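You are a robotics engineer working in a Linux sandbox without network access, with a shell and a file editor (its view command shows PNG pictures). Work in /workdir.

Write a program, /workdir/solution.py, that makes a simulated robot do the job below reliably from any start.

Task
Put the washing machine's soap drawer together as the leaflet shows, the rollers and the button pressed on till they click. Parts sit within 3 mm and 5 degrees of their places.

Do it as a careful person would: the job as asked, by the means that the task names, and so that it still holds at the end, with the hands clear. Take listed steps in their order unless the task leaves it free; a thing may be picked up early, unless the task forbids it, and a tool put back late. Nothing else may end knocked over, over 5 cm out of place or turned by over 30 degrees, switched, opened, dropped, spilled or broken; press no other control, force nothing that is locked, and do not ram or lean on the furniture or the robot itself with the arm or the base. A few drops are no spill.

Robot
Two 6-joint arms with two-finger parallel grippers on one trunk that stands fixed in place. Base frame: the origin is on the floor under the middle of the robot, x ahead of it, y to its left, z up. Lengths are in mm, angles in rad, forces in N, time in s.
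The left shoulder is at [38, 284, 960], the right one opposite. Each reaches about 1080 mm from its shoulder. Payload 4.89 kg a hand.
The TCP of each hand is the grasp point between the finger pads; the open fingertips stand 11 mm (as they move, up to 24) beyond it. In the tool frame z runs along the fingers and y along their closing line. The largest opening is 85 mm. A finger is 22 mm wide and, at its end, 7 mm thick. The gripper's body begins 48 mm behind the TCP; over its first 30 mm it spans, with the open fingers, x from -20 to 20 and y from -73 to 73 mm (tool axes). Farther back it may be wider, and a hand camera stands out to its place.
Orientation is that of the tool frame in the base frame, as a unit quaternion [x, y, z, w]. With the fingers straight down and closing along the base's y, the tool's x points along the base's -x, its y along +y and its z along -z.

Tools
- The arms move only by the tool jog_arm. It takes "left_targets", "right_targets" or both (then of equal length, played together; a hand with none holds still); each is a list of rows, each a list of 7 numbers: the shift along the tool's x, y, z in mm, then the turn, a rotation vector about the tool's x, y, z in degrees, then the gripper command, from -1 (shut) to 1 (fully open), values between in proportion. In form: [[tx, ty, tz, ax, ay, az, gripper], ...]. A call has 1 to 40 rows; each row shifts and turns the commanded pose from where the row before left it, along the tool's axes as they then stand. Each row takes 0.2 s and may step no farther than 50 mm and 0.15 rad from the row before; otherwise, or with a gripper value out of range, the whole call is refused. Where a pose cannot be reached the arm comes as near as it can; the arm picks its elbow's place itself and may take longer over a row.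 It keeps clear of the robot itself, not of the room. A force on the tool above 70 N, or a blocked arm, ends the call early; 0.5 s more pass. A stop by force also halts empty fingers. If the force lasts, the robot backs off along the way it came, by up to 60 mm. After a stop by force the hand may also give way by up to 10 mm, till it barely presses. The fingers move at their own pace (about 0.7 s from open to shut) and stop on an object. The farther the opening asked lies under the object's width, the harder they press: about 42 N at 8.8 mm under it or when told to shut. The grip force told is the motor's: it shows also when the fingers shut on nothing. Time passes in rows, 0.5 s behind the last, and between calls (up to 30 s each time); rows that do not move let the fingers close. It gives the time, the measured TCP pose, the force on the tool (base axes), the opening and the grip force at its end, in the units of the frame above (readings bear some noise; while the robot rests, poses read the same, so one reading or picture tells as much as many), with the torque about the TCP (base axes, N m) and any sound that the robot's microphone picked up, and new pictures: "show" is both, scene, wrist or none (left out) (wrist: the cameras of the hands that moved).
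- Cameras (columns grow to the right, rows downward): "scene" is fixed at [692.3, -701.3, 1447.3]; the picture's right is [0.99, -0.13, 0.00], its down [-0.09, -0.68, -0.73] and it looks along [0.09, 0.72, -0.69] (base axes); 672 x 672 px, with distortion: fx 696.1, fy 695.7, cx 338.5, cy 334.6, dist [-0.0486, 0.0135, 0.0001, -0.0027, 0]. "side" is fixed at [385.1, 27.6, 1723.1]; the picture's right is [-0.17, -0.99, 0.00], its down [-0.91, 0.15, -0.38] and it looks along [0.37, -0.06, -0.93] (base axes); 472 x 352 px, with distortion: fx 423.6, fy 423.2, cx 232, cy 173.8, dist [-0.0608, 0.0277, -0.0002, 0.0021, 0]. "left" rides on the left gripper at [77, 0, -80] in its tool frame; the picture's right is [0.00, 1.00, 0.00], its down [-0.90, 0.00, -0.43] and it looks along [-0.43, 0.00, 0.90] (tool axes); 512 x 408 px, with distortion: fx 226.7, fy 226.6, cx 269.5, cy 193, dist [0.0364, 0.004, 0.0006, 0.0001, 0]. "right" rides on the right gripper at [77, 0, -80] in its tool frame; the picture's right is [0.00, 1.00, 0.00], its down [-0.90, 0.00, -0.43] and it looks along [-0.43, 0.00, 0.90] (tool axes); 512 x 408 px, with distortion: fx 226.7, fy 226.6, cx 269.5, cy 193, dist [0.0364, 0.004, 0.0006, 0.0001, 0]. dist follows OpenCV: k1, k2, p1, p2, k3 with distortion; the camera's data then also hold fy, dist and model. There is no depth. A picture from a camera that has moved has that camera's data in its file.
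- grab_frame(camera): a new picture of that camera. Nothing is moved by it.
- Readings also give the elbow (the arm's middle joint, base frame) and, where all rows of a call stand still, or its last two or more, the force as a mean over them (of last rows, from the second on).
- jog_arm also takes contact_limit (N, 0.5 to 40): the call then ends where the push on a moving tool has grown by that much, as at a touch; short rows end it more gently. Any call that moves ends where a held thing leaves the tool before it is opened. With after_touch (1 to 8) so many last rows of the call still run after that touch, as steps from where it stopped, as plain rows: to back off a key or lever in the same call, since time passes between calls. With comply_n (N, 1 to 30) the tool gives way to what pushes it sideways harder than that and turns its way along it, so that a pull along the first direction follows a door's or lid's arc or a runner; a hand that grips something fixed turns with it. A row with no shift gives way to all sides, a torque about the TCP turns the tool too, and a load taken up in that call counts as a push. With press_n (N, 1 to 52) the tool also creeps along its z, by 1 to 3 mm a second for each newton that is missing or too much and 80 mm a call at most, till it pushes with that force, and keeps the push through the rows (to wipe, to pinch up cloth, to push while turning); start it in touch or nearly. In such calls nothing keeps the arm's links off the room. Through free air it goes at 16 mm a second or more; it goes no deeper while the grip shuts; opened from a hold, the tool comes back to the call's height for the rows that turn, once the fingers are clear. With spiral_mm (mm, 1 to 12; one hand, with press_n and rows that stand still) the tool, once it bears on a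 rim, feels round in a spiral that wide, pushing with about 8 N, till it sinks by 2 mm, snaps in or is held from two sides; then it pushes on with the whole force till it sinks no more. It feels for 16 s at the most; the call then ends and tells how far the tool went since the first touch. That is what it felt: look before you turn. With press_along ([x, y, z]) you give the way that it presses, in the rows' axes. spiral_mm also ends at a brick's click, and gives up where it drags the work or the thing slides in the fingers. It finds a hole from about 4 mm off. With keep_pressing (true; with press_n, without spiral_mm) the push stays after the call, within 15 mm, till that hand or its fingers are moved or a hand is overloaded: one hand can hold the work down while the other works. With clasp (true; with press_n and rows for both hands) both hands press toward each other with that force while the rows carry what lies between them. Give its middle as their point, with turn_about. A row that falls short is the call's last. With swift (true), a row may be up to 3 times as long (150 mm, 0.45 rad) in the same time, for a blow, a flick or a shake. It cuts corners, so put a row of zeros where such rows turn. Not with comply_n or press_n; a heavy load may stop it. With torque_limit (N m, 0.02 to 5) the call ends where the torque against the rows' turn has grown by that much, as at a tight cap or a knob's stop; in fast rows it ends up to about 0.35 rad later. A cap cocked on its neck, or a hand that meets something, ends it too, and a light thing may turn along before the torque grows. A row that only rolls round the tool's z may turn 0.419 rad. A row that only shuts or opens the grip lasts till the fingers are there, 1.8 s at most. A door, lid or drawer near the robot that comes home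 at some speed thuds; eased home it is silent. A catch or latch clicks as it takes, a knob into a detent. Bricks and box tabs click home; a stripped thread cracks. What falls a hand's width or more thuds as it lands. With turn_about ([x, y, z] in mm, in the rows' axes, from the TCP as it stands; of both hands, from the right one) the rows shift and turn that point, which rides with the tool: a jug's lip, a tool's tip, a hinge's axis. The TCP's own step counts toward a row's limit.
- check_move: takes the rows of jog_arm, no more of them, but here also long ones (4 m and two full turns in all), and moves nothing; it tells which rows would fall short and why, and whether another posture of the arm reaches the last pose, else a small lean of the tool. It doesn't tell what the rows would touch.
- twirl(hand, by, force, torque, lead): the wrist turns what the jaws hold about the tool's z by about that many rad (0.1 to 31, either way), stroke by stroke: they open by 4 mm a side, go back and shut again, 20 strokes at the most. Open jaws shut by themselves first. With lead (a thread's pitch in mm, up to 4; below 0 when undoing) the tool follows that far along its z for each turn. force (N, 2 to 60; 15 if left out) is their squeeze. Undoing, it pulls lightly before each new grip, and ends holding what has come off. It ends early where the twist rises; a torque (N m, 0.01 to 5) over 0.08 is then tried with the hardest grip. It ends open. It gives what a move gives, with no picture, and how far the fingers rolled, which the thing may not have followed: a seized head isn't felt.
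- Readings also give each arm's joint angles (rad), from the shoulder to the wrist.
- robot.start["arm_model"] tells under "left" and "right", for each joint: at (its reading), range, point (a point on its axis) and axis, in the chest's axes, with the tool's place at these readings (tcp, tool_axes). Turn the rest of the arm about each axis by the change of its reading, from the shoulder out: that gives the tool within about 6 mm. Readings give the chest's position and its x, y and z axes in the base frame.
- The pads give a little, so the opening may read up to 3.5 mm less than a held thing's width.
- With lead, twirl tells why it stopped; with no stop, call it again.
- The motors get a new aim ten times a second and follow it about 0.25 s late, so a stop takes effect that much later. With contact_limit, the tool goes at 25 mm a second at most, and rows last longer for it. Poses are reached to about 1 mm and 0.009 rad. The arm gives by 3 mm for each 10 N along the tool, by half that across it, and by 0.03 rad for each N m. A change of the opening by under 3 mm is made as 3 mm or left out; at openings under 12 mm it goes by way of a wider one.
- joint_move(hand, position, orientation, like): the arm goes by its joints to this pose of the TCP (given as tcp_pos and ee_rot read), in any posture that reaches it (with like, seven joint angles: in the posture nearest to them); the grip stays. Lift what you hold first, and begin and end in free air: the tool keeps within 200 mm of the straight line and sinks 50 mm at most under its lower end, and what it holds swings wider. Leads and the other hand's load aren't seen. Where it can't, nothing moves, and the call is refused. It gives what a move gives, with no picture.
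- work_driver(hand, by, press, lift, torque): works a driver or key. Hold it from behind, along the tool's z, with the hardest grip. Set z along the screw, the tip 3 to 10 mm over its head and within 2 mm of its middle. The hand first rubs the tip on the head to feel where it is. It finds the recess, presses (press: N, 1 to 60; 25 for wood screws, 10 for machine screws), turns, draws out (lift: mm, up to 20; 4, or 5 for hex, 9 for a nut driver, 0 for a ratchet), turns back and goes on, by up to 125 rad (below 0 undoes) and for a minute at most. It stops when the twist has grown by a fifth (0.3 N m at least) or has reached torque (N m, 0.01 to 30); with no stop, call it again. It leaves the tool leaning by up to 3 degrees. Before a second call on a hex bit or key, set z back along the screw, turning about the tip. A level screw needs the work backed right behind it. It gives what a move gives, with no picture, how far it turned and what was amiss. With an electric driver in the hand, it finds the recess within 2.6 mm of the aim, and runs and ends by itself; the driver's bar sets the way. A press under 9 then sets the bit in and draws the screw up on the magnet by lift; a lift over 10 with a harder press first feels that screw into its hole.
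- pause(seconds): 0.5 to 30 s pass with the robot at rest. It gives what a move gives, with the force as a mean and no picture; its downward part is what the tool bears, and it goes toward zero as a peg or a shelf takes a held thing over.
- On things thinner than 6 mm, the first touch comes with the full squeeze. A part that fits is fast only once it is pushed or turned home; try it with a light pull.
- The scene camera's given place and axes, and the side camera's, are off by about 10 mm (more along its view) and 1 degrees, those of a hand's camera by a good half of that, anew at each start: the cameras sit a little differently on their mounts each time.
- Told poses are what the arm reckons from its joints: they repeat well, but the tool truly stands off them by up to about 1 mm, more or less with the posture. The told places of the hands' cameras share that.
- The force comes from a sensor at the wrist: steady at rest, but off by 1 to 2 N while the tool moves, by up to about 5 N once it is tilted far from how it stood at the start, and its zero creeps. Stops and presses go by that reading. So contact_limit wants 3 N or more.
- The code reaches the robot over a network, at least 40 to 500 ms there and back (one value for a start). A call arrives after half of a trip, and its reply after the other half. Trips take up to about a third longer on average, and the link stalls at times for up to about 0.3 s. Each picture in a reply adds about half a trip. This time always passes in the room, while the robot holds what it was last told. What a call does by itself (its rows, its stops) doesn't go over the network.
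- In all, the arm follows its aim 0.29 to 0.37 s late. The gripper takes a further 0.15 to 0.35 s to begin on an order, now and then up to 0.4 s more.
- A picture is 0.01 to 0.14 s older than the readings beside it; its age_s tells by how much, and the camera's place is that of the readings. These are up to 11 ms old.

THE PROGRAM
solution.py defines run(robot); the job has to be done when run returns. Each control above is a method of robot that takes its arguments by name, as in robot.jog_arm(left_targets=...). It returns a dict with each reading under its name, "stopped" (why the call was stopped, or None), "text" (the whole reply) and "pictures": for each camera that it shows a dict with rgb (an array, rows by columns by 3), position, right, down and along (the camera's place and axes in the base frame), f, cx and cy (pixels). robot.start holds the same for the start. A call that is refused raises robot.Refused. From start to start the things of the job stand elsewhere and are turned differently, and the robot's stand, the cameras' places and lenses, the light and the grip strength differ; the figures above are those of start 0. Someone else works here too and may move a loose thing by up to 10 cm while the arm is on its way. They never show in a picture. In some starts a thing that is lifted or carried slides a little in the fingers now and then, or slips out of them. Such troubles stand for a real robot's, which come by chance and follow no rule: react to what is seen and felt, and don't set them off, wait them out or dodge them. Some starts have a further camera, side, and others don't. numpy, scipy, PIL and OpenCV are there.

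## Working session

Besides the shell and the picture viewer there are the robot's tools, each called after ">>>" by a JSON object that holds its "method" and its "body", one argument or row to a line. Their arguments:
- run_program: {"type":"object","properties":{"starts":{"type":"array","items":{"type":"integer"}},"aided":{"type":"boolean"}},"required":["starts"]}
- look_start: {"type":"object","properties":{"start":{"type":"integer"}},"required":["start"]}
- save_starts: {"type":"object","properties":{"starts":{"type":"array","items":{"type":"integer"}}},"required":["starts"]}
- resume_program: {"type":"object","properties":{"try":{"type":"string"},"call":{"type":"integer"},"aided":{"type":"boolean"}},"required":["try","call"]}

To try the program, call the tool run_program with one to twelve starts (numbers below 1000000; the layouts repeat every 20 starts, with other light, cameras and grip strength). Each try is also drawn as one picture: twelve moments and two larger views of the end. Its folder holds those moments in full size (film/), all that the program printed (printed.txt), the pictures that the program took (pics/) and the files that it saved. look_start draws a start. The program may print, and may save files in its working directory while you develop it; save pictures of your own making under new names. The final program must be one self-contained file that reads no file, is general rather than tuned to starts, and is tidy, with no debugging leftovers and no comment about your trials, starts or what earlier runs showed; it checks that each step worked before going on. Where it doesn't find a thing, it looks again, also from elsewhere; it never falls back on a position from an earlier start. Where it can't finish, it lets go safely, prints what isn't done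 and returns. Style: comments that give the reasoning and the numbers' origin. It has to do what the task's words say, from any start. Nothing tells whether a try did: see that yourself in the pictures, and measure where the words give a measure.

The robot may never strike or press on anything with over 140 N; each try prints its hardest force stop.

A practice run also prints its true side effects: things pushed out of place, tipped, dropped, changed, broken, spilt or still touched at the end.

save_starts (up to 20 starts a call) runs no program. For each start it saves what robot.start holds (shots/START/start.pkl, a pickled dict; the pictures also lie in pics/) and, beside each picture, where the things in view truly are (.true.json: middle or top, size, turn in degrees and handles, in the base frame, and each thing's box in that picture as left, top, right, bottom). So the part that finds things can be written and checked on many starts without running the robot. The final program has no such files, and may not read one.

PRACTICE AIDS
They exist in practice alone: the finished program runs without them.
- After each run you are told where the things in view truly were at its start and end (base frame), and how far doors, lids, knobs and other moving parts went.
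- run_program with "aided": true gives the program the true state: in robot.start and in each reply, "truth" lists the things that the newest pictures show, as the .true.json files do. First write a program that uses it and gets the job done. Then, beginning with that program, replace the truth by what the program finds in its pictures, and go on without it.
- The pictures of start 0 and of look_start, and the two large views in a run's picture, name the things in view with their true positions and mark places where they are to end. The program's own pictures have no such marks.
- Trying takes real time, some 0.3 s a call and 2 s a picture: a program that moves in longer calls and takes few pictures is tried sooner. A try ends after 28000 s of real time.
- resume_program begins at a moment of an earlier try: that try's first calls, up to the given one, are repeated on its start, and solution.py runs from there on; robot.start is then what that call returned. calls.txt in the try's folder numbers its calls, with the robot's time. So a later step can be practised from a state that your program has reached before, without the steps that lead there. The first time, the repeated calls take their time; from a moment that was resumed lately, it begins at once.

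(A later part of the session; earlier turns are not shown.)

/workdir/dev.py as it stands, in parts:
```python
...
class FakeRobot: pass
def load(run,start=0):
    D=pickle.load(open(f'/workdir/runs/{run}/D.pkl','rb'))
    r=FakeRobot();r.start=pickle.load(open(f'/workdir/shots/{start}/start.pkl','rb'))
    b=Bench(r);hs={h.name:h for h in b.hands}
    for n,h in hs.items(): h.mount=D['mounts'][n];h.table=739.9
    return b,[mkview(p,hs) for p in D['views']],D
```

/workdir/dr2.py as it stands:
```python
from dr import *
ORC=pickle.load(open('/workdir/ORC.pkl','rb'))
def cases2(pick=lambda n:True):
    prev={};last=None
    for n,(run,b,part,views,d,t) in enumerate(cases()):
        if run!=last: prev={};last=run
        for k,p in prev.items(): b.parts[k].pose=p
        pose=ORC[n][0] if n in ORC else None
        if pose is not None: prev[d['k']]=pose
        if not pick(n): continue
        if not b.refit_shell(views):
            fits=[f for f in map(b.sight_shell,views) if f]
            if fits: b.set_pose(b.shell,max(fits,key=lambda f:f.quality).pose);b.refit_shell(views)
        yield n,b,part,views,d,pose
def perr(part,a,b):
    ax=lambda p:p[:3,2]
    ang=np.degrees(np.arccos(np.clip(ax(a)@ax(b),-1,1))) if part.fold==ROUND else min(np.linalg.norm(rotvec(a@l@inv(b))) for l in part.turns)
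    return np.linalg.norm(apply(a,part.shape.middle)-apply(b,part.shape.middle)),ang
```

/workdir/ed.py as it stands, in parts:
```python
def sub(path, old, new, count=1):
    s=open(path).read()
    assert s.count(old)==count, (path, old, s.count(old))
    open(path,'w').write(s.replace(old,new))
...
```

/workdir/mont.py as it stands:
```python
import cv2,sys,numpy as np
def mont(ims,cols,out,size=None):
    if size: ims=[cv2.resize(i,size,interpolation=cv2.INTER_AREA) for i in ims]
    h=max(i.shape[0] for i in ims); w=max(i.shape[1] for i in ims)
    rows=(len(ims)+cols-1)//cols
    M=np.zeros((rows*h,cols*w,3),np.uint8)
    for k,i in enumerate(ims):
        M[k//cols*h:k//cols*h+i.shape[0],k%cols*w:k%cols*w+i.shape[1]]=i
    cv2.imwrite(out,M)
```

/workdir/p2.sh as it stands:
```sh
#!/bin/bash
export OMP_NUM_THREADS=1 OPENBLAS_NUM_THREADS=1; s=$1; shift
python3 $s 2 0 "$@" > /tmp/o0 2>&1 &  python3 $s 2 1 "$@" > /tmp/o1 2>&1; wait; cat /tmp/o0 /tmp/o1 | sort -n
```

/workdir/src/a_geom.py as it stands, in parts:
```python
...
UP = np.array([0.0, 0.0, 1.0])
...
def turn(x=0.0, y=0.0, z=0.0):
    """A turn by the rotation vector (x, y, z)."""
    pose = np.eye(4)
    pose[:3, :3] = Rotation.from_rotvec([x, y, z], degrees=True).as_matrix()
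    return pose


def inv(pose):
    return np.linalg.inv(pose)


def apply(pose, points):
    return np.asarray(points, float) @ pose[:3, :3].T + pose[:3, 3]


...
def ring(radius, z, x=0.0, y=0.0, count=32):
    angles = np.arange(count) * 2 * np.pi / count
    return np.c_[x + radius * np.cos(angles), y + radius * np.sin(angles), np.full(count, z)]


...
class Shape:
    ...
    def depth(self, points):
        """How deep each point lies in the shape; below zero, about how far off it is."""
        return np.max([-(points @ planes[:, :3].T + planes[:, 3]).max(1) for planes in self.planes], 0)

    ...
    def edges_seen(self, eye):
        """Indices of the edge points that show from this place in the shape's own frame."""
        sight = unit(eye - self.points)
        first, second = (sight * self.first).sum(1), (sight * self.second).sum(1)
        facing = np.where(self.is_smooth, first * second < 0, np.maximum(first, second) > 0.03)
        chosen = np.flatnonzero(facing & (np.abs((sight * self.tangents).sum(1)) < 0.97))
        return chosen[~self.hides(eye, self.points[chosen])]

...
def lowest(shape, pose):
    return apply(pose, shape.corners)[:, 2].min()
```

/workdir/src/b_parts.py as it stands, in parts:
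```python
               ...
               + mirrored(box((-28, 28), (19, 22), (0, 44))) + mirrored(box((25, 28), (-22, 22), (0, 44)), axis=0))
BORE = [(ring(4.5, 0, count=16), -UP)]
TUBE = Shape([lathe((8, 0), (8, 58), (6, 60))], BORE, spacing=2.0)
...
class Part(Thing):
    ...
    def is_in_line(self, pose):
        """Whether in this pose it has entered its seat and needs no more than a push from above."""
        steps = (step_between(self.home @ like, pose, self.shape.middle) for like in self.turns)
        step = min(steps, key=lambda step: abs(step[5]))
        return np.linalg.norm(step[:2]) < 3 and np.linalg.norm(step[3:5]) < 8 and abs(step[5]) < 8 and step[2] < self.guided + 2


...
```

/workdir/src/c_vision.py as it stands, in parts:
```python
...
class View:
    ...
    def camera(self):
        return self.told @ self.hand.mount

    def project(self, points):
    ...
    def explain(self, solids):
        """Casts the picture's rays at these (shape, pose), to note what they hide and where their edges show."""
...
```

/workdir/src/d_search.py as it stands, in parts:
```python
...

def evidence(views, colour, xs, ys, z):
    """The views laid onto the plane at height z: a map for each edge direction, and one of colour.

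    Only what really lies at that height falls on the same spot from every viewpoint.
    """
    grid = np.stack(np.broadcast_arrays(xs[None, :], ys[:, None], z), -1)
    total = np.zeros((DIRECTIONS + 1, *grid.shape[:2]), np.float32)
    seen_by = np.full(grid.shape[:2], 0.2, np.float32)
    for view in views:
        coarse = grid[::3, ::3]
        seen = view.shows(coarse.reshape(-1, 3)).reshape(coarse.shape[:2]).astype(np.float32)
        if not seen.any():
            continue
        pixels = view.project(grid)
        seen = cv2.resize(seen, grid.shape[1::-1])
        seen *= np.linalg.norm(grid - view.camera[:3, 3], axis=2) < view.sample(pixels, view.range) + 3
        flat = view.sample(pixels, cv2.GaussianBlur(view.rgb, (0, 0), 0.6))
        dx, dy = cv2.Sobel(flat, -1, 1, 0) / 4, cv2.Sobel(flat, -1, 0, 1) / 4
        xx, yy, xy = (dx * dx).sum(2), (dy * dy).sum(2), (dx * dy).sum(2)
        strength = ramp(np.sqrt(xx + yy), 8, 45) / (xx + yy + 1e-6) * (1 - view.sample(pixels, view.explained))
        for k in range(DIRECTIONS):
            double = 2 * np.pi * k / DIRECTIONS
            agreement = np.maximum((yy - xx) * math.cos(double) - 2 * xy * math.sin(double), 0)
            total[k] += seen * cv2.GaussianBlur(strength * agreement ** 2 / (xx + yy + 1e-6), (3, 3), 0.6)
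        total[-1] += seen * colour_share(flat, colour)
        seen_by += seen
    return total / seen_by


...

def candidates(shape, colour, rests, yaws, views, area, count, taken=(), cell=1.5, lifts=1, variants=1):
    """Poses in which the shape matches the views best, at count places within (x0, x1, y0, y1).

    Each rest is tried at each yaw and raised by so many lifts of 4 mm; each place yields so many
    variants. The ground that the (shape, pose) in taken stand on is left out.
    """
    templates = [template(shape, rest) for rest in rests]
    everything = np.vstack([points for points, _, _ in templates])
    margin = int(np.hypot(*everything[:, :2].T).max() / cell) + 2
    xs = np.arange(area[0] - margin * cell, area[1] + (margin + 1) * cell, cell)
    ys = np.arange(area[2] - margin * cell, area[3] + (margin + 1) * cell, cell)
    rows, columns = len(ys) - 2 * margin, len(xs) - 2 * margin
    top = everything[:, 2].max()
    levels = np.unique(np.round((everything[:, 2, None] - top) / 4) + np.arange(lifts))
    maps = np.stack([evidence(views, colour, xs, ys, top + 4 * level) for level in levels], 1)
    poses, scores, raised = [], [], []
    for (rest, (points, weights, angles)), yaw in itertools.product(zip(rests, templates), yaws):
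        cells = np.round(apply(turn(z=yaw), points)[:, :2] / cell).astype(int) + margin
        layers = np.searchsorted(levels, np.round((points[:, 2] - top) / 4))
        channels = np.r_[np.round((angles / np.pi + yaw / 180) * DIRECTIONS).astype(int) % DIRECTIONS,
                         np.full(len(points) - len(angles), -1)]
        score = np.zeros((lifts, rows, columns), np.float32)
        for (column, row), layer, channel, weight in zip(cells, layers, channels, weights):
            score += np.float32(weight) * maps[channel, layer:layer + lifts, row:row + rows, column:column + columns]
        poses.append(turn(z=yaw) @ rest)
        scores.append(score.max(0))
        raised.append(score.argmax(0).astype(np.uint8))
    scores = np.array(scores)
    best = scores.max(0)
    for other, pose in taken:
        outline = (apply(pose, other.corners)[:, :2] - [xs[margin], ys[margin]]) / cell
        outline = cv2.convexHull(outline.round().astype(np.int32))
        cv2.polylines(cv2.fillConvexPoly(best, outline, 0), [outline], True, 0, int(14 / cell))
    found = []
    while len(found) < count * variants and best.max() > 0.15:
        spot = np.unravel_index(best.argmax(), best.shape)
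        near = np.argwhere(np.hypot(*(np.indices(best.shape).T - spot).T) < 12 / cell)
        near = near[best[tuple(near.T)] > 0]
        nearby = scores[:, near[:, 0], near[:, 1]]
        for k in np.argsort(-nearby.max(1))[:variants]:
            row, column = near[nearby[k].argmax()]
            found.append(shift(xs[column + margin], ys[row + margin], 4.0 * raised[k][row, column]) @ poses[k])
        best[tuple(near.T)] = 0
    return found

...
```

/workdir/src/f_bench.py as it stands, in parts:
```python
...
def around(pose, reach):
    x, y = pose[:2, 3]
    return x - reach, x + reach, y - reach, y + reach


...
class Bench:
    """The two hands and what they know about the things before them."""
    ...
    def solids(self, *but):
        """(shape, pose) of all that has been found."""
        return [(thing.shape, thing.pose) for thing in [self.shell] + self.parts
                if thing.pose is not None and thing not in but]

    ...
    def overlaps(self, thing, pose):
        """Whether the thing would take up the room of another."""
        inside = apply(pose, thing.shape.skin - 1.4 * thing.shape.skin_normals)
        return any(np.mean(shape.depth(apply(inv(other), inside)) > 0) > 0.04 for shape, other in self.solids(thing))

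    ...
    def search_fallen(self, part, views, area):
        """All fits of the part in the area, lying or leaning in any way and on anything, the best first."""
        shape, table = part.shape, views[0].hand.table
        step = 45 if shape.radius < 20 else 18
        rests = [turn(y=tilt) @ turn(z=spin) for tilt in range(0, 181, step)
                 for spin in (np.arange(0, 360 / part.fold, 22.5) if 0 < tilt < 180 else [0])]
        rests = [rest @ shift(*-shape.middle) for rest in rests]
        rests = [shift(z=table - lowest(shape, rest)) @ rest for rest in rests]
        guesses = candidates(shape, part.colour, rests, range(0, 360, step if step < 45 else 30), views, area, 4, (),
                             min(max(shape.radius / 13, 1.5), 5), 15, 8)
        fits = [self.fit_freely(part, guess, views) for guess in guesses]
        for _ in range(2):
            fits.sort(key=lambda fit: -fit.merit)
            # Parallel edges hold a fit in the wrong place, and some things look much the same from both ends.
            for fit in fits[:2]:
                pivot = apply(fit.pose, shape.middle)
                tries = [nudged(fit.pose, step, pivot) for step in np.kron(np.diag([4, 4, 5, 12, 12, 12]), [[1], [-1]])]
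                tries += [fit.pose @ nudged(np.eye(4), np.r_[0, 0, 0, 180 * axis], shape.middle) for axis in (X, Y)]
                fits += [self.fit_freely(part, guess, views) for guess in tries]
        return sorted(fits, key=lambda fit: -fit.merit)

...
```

View /workdir/v/a.png

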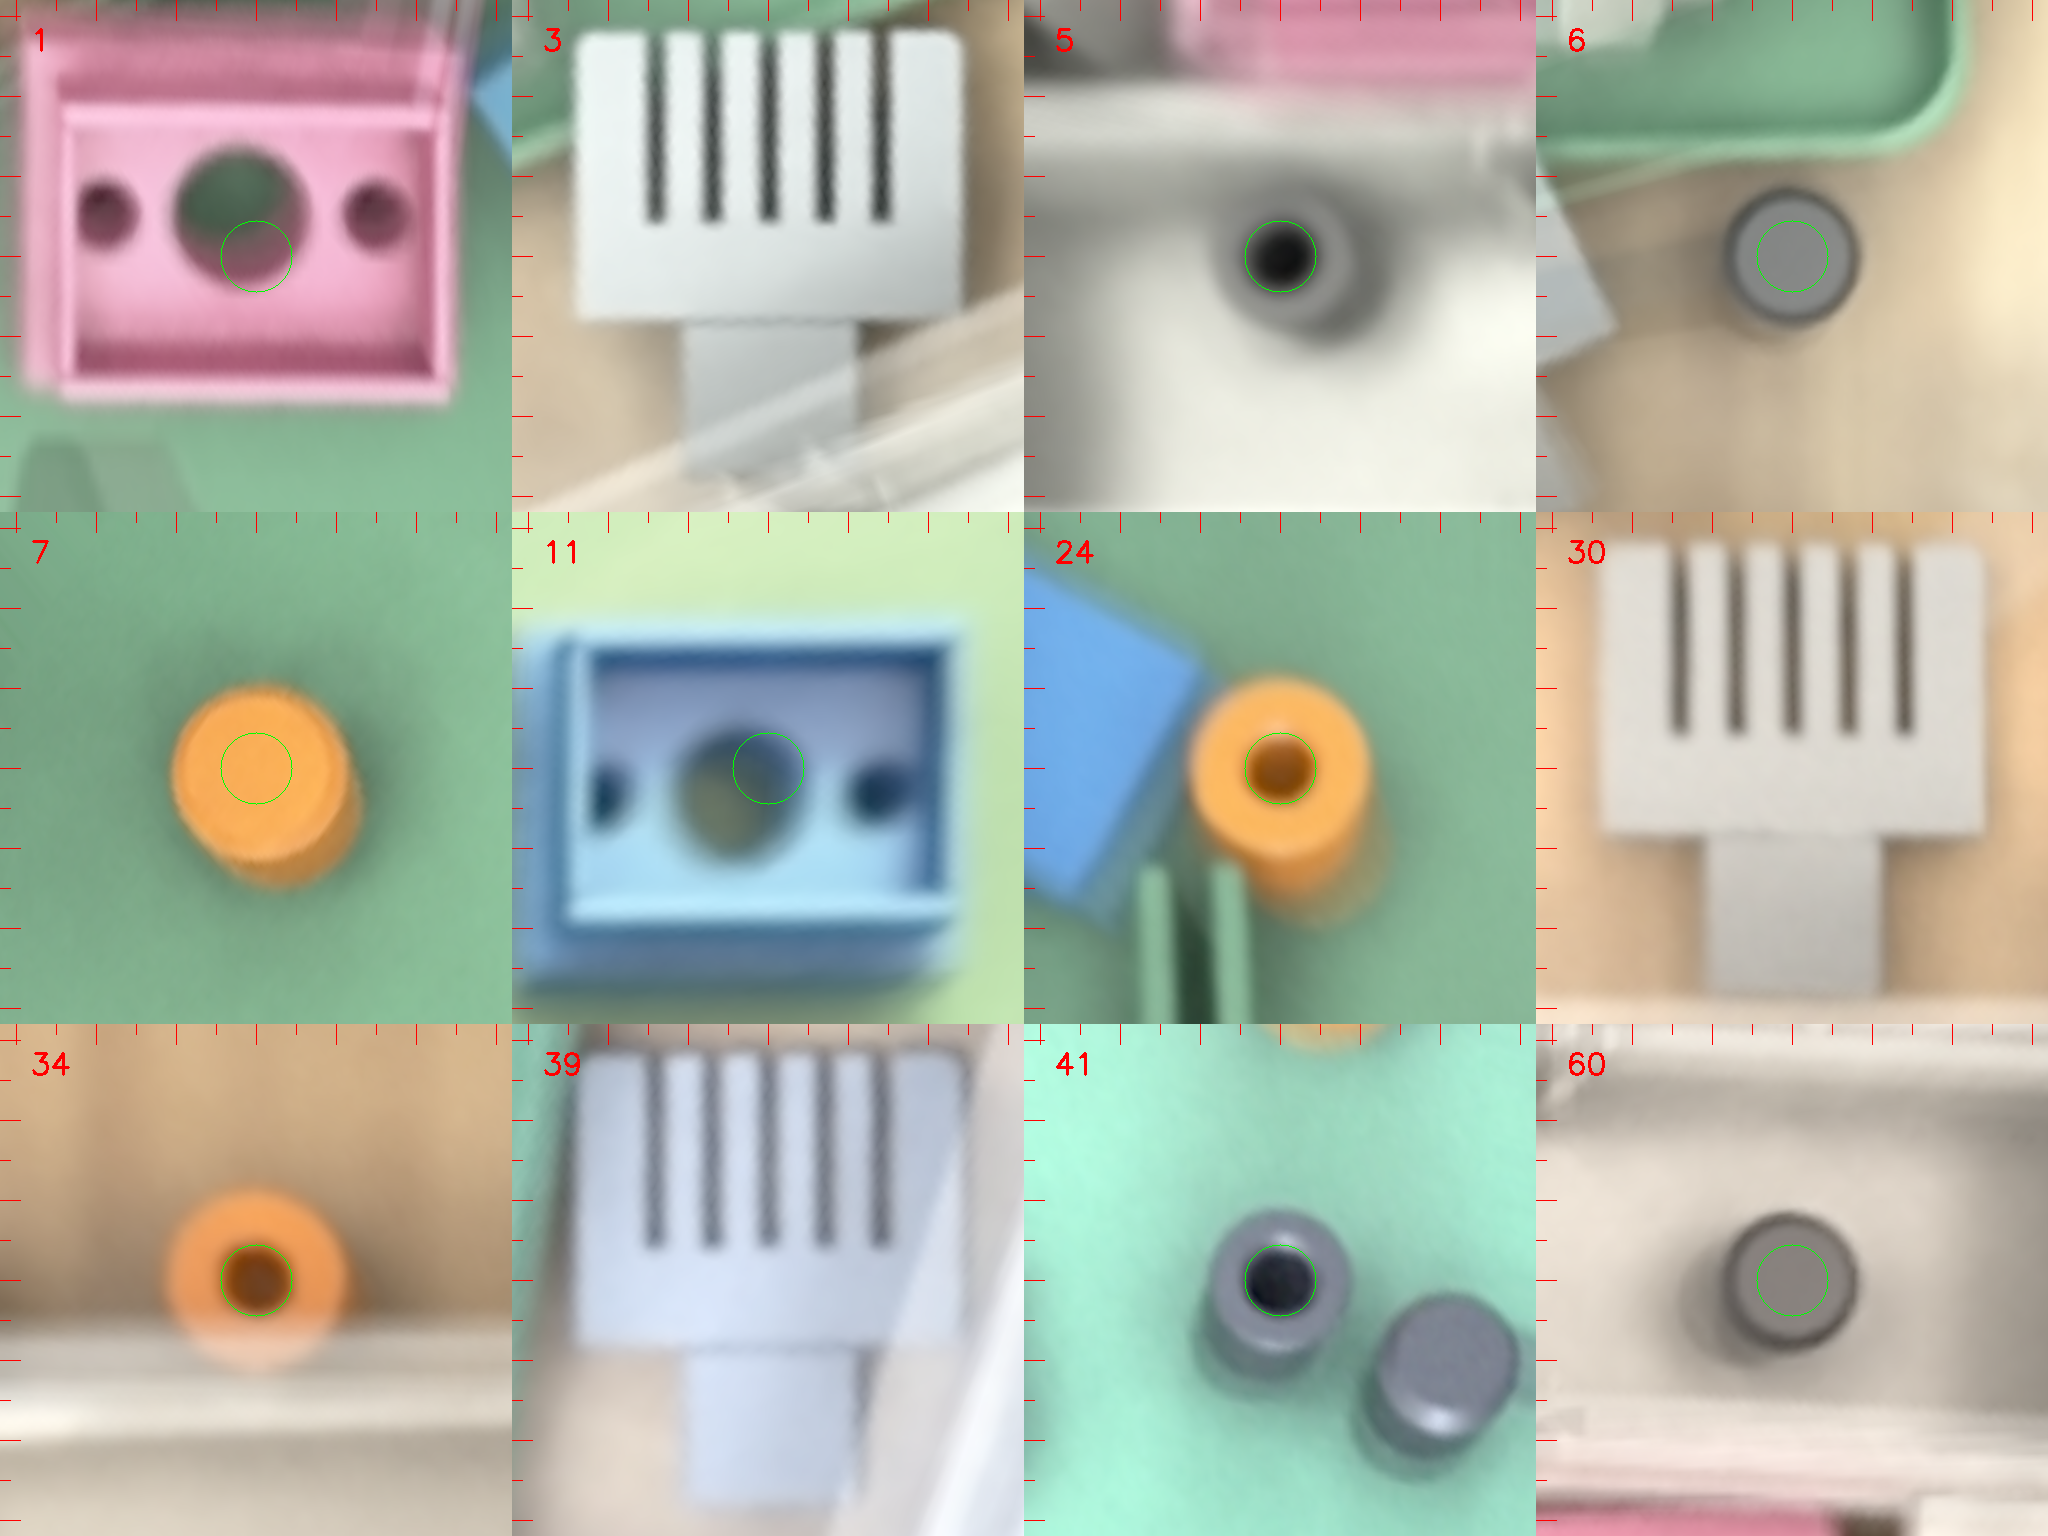

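```bash
cd /workdir && cat > /tmp/e8.py <<'E'
from ed import *
C='src/c_vision.py';V='src/d_search.py';F='src/f_bench.py';B='src/b_parts.py'
sub(B,'BORE = [(ring(4.5, 0, count=16), -UP)]','BORE = [(ring(4.2, 0, count=48), -UP)]  # closely sampled, as it alone tells a round part\'s foot from its top')
sub(V,'def evidence(views, colour, xs, ys, z):','def evidence(views, colour, xs, ys, z, doubt=0.2):')
sub(V,'np.full(grid.shape[:2], 0.2, np.float32)','np.full(grid.shape[:2], doubt, np.float32)')
sub(V,'top + 4 * level) for level','top + 4 * level, 0.2 if lifts == 1 else 2) for level')
sub(V,'''        cells = np.round(apply(turn(z=yaw), points)''','''        if abs(rest[2, 2]) > 0.99 and yaw >= 360 / fold:
            continue
        cells = np.round(apply(turn(z=yaw), points)''')
sub(V,'lifts=1, variants=1):','lifts=1, variants=1, fold=1):')
sub(V,'< 12 / cell)','< (12 if lifts == 1 else max(12, shape.radius / 2)) / cell)')
sub(V,'best.max() > 0.15','best.max() > (0.15 if lifts == 1 else 0.08)')
sub(F,'views, area, 4, (),','views, area, 6, (),')
sub(F,'15, 8)','15, 8, part.fold)')
sub(F,'''        return any(np.mean(shape.depth(apply(inv(other), inside)) > 0) > 0.04 for shape, other in self.solids(thing))''',
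'''        return not thing.is_in_line(pose) and any(np.mean(shape.depth(apply(inv(other), inside)) > 0) > 0.04
                                                  for shape, other in self.solids(thing) + self.trays)''')
E
PYTHONPATH=. python3 /tmp/e8.py && ./p2.sh t18.py 1 2 3 5 11 12 14 15 23 25 28 31 32 33 34 35 39 41 42 44 43 45 47 48 49 50 51 
```

```text
Still running in the background as job /tmp/bash_jobs.1000/264c61c788c9 (pid 7138).
```

```bash
cat /tmp/bash_jobs.1000/264c61c788c9/stdout /tmp/bash_jobs.1000/264c61c788c9/stderr
```

```text
1 pink cover OK  tilt 172 err 0.2 0 right 0.87 wrong 0.52 far 0.40 oracle 0.87 q 0.87 c 0.93 n 801 place [0] good [3] 18/44s
2 blue cover OK  tilt 0 err 0.4 1 right 0.94 wrong 0.12 far 0.12 oracle 0.94 q 0.98 c 0.95 n 151 place [0] good [0] 18/42s
3 comb OK  tilt 102 err 0.1 0 right 0.76 wrong 0.58 far 0.35 oracle 0.76 q 0.92 c 0.99 n 391 place [0] good [0] 16/39s
5 left roller OK  tilt 178 err 0.0 1 right 0.65 wrong 0.64 far 0.64 oracle 0.65 q 0.87 c 0.95 n 326 place [8] good [9] 2/22s
11 blue cover OK  tilt 178 err 0.0 0 right 0.82 wrong 0.37 far 0.37 oracle 0.81 q 0.81 c 0.85 n 1204 place [0] good [0] 18/48s
12 comb BAD tilt 67 err 7.1 79 right 0.00 wrong 0.56 far 0.27 oracle 0.66 q 0.88 c 0.70 n 197 place [16] good [] 16/38s
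14 left roller BAD tilt 95 err 2.3 178 right 0.64 wrong 0.68 far 0.34 oracle 0.59 q 0.66 c 0.92 n 249 place [0] good [5] 2/21s
15 right roller GONE best 0.53 2/20s
23 right roller BAD tilt 3 err 207.5 99 right 0.51 wrong 0.55 far 0.55 oracle 0.50 q 0.64 c 1.00 n 272 place [8] good [9] 2/22s
25 panel OK  tilt 90 err 0.0 0 right 0.55 wrong 0.35 far 0.26 oracle 0.55 q 0.72 c 1.00 n 1057 place [0] good [2] 14/46s
28 tube in the  OK  tilt 0 err 0.3 0 right 0.62 wrong 0.37 far 0.25 oracle 0.59 q 0.74 c 0.94 n 362 place [0] good [0] 4/26s
31 flap BAD tilt 142 err 5.8 90 right 0.00 wrong 0.61 far 0.49 oracle 0.83 q 0.92 c 0.83 n 299 place [29] good [] 17/40s
32 left roller OK  tilt 178 err 0.5 3 right 0.61 wrong 0.57 far 0.46 oracle 0.62 q 0.85 c 1.00 n 352 place [8] good [8] 2/20s
33 right roller OK  tilt 94 err 0.2 1 right 0.79 wrong 0.71 far 0.36 oracle 0.74 q 0.74 c 0.55 n 302 place [0] good [] 2/22s
34 button OK  tilt 178 err 1.0 5 right 0.89 wrong 0.53 far 0.02 oracle 0.88 q 0.97 c 0.93 n 301 place [0] good [0] 2/22s
35 panel GONE best 0.25 14/44s
39 comb BAD tilt 91 err 93.1 102 right 0.00 wrong 0.44 far 0.44 oracle 0.00 q 0.91 c 0.91 n 515 place [] good [] 16/38s
41 left roller OK  tilt 178 err 0.1 1 right 0.92 wrong 0.58 far 0.42 oracle 0.91 q 0.94 c 0.98 n 212 place [0] good [0] 2/20s
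42 button OK  tilt 1 err 1.0 0 right 0.76 wrong 0.60 far 0.40 oracle 0.73 q 0.73 c 0.91 n 184 place [0] good [0] 3/20s
43 panel GONE best 0.28 14/44s
44 tube in the  OK  tilt 1 err 0.2 0 right 0.41 wrong 0.32 far 0.22 oracle 0.38 q 0.69 c 0.98 n 352 place [0] good [2] 4/26s
45 pink cover OK  tilt 180 err 0.0 0 right 0.82 wrong 0.47 far 0.47 oracle 0.82 q 0.82 c 0.88 n 793 place [0] good [0] 18/45s
47 comb OK  tilt 81 err 0.1 0 right 0.73 wrong 0.50 far 0.29 oracle 0.73 q 0.83 c 0.99 n 560 place [0] good [0] 16/41s
48 flap BAD tilt 74 err 208.6 131 right 0.00 wrong 0.31 far 0.31 oracle 0.87 q 0.87 c 0.97 n 197 place [] good [] 16/40s
49 left roller OK  tilt 89 err 0.1 1 right 0.67 wrong 0.65 far 0.65 oracle 0.66 q 0.78 c 0.95 n 309 place [8] good [9] 2/21s
50 right roller OK  tilt 2 err 0.0 0 right 0.79 wrong 0.63 far 0.63 oracle 0.78 q 0.84 c 1.00 n 314 place [0] good [0] 3/22s
51 button OK  tilt 2 err 0.2 0 right 0.71 wrong 0.39 far 0.25 oracle 0.70 q 0.70 c 0.97 n 184 place [0] good [0] 2/19s
```

```bash
cd /workdir && cat > t23.py <<'E'
from dr2 import *
want=list(map(int,sys.argv[1:]));ims=[]
for n,b,part,views,d,pose in cases2(lambda n:n in want):
    near=d['near'].copy()
    if pose is not None: off=apply(pose,part.shape.middle)[:2]-near[:2,3];near[:2,3]+=off-np.clip(off,-100,100)
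    for v in views: v.explain(b.solids(part)+b.trays+b.holders)
    fits=b.search_fallen(part,views,around(near,130))
    f=[f for f in fits if pose is None or perr(part,f.pose,pose)[0]>25][0]
    print(n,f.merit,f.quality,f.colour,f.count,ps(f.pose),lowest(part.shape,f.pose))
    for v in views:
        im=v.rgb[:,:,::-1].copy();im[v.explained>0]=im[v.explained>0]*0.8+np.array([0,0,50]);im=im.astype(np.uint8)
        for k,g in enumerate([f.pose]+[pose]*(pose is not None)):
            q=v.project(apply(g,part.shape.points[part.shape.edges_seen(apply(inv(g),v.camera[:3,3]))]))
            for a in q.round().astype(int): cv2.circle(im,tuple(a.tolist()),0,[(0,255,255),(0,255,0)][k],-1)
        ims.append(cv2.putText(np.ascontiguousarray(im[::-1,::-1]),str(n),(3,18),0,0.6,(0,0,255),2))
mont(ims,4,'/workdir/v/a.png')
E
python3 t23.py 5 23 39 48 49
```

```text
5 0.6358547056395084 0.7610294117647058 0.7903335690498352 272 (988.48 45.44 753.10) yaw -27.12 rv [17.19 43.19] 746.6783393462124
23 0.552766819055604 0.6950819672131148 0.46868595480918884 305 (975.81 -0.92 784.44) yaw -82.30 rv [96.47  7.96] 774.075332492501
39 0.4404443925284994 0.59375 0.709125280380249 480 (831.06 -36.43 803.13) yaw -128.53 rv [  66.51 -154.06] 746.9286376831335
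48 0.30987538512691953 0.33695652173913043 0.5540441870689392 368 (760.93 209.27 781.51) yaw 177.78 rv [  -1.69 -116.64] 754.3682511827074
49 0.6542673957698597 0.7807308970099668 0.7031027674674988 301 (969.96 196.56 761.18) yaw -27.02 rv [20.84 45.35] 754.3787461211807
```

View /workdir/v/a.png

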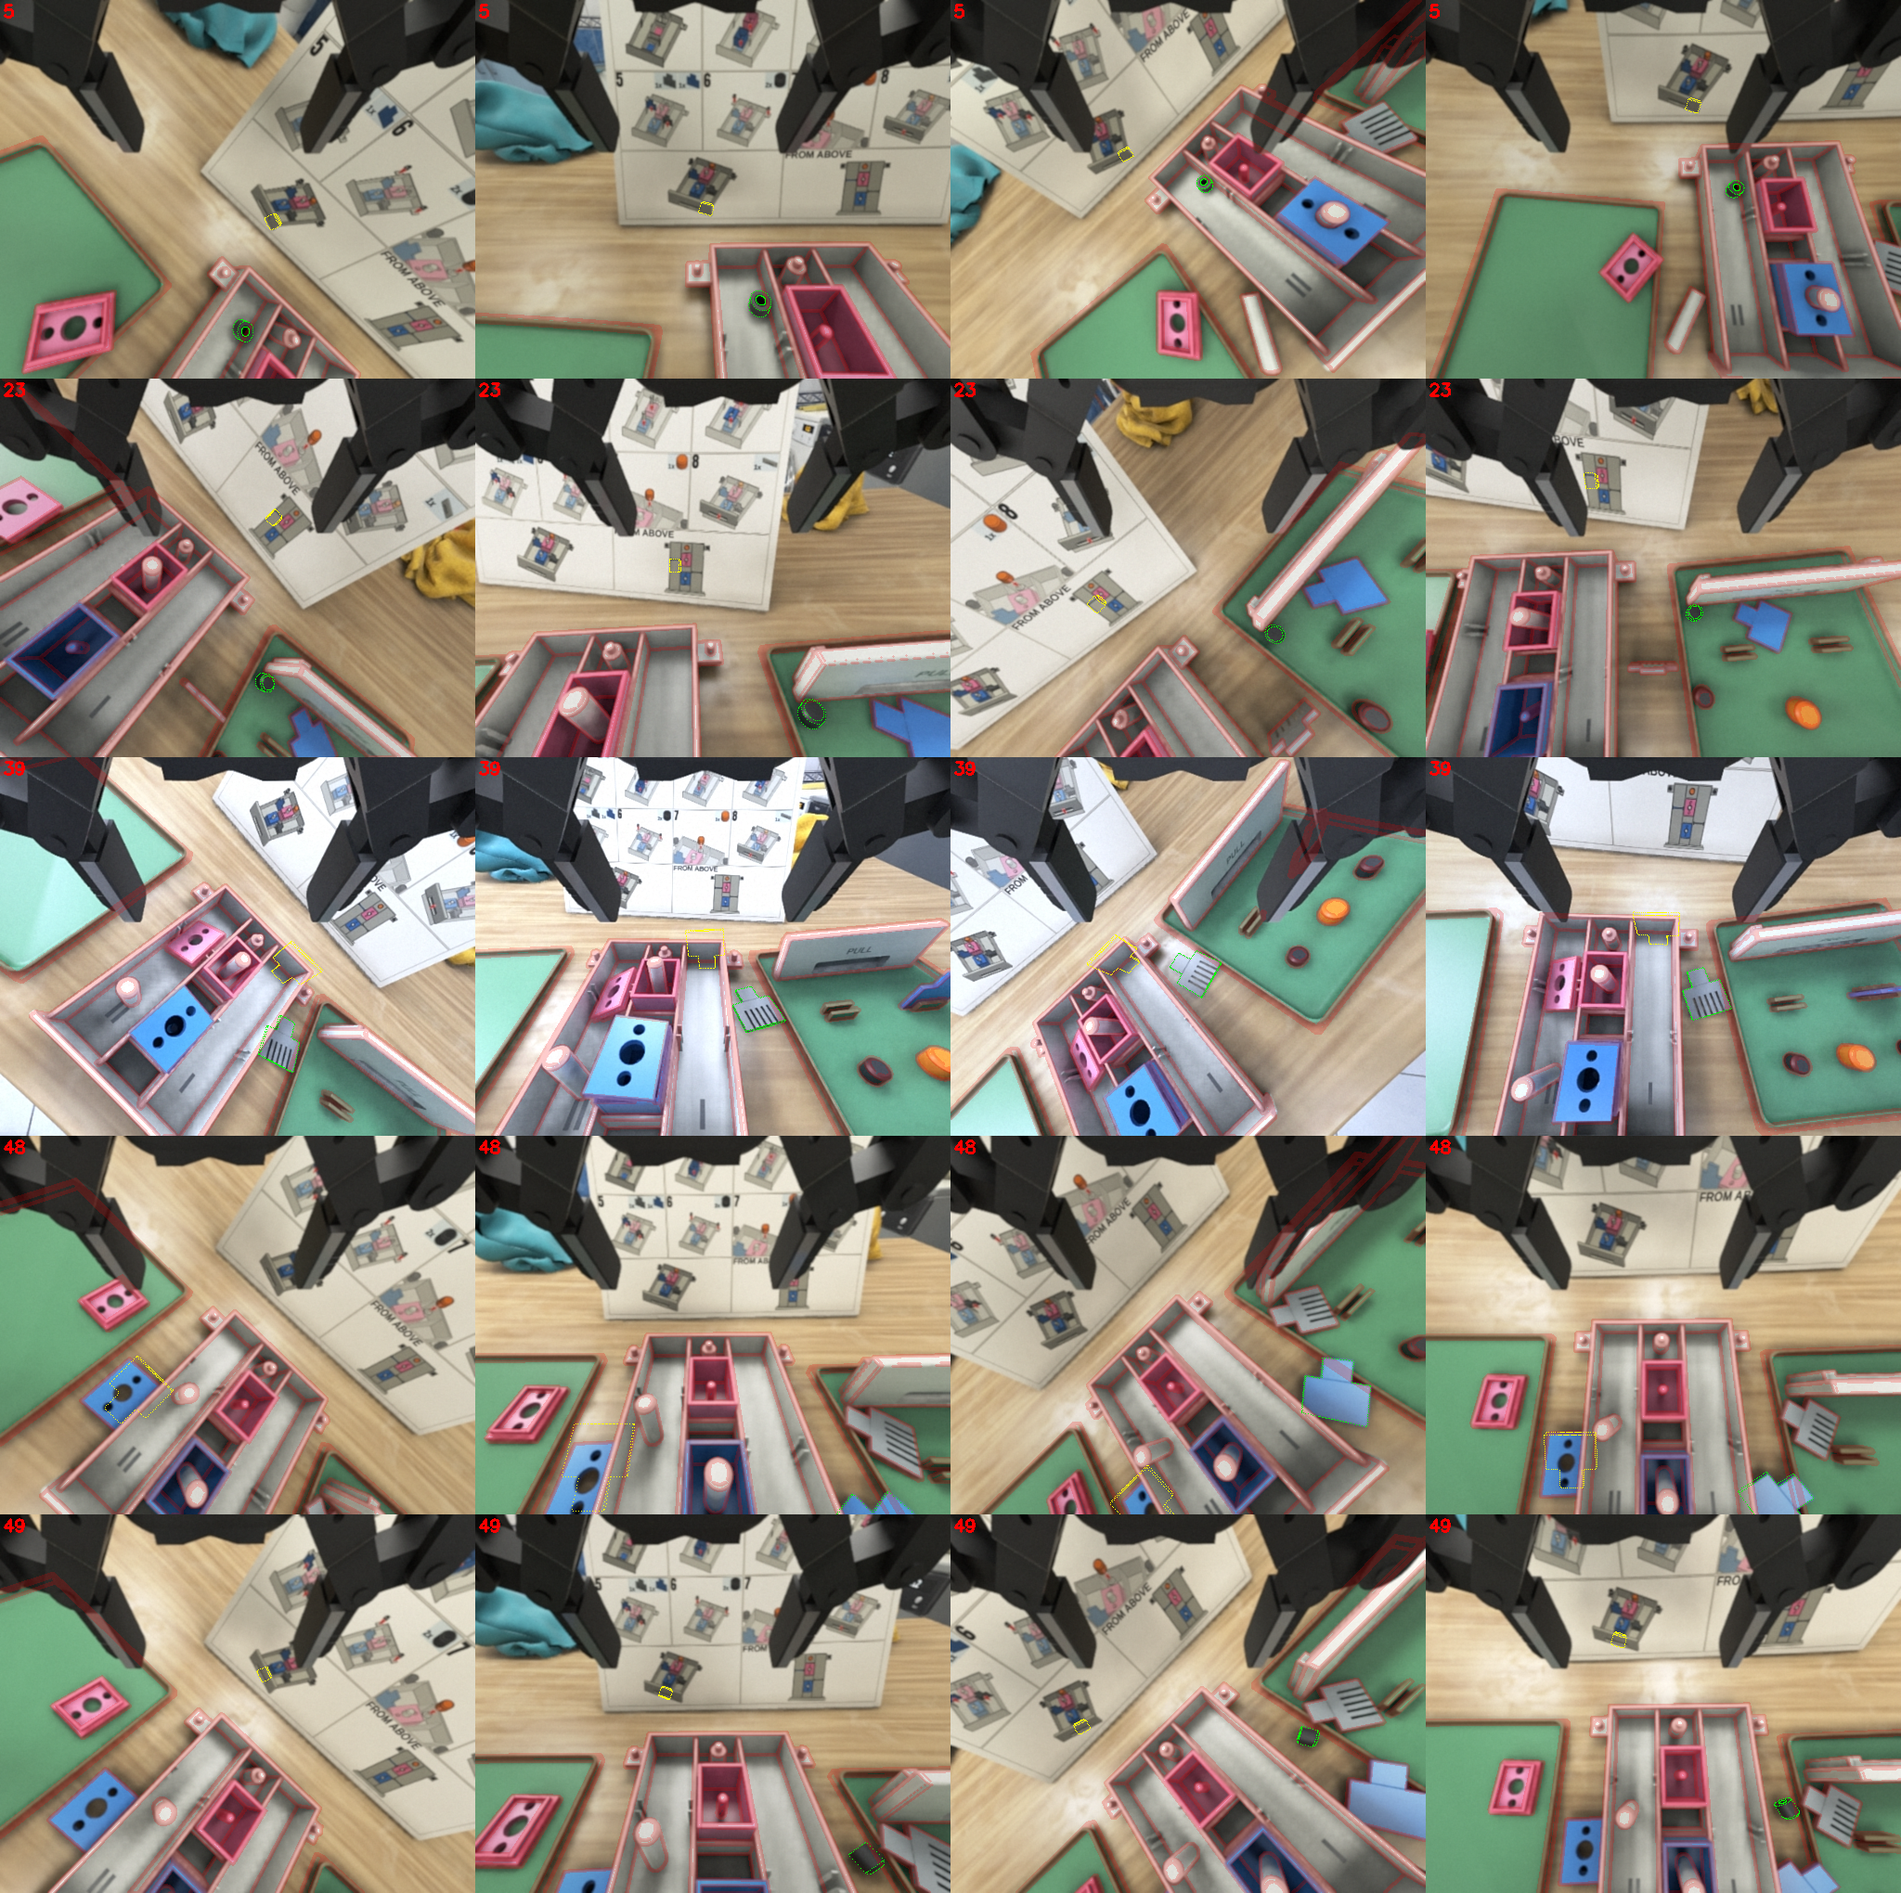

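```bash
cd /workdir && python3 - <<'E'
from dev import *
import json,collections
r=FakeRobot();r.start=pickle.load(open('shots/0/start.pkl','rb'));b=Bench(r);h=b.hands[0]
print(h.length,h.wrist_link,h.offset,h.upper,h.fore,h.base)
S=collections.defaultdict(list)
for i in range(20):
    seen={}
    for f in glob.glob(f'shots/{i}/**/*.true.json',recursive=True):
        d=json.load(open(f));d=d if isinstance(d,list) else d.get('things',d)
        for t in d: seen[t['name']]=t
    for n,t in seen.items(): S[n].append(t)
for n,ts in S.items():
    c=np.array([t.get('centre',t.get('top')) for t in ts],float);print(n,len(ts),c.min(0),c.max(0),ts[0].get('size'),sorted(round(t.get('yaw',0)) for t in ts)[::6])
E
```

```text
242.07685999999995 100.04403361936376 133.96994999999998 424.9629026501883 392.03031668240016 [ 60. 420. 960.]
soap drawer shell 20 [693. -84. 765.] [853. 123. 765.] [204.0, 224.0, 50.0] [-179, -92, -89, 80]
blue softener insert 20 [794. 112. 766.] [924. 315. 766.] [44.0, 56.0, 44.0] [-102, -90, -90, -86]
white siphon tube 20 [650. 194. 774.] [766. 405. 774.] [16.0, 16.0, 60.0] [-102, -90, -90, -86]
blue softener cover 20 [708. 108. 750.] [836. 315. 750.] [44.0, 56.0, 13.0] [-102, -90, -90, -86]
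pink bleach insert 20 [686. 241. 762.] [894. 463. 766.] [44.0, 56.0, 44.0] [-143, -64, 92, 156]
pink bleach cover 20 [698. 244. 747.] [899. 520. 750.] [44.0, 56.0, 13.0] [-159, -84, -34, 109]
blue liquid flap 20 [ 714. -385.  772.] [ 878. -173.  772.] [48.0, 4.0, 56.0] [-96, -91, -88, -82]
grey prewash comb 20 [ 707. -286.  772.] [874. -73. 772.] [48.0, 4.0, 56.0] [-96, -91, -88, -82]
white front panel 20 [ 781. -342.  778.] [ 945. -120.  778.] [192.0, 21.0, 68.0] [-96, -91, -88, -82]
black guide roller 20 [ 654. -389.  751.] [ 819. -186.  751.] [18.0, 18.0, 15.0] [-96, -91, -88, -82]
orange release button 20 [ 654. -329.  752.] [ 816. -126.  752.] [22.0, 22.0, 16.0] [-96, -91, -88, -82]
cup tray 19 [732. 153. 746.] [850. 360. 746.] [200.0, 240.0, 12.0] [-102, -90, -90, -84]
panel tray 20 [ 713. -335.  749.] [ 876. -123.  749.] [220.0, 220.0, 18.0] [-96, -91, -88, -82]
soap drawer leaflet 1 [1048.   78.  873.] [1048.   78.  873.] [420.0, 193.0, 265.0] [-87]
```

```bash
cd /workdir && python3 - <<'E'
from dev import *
ims=[]
for i in (0,3,7,11,14,18):
    s=pickle.load(open(f'shots/{i}/start.pkl','rb'));ims.append(np.ascontiguousarray(s['pictures']['scene']['rgb'][:,:,::-1]))
mont(ims,3,'/workdir/v/a.png')
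E
```

```text
(no output)
```

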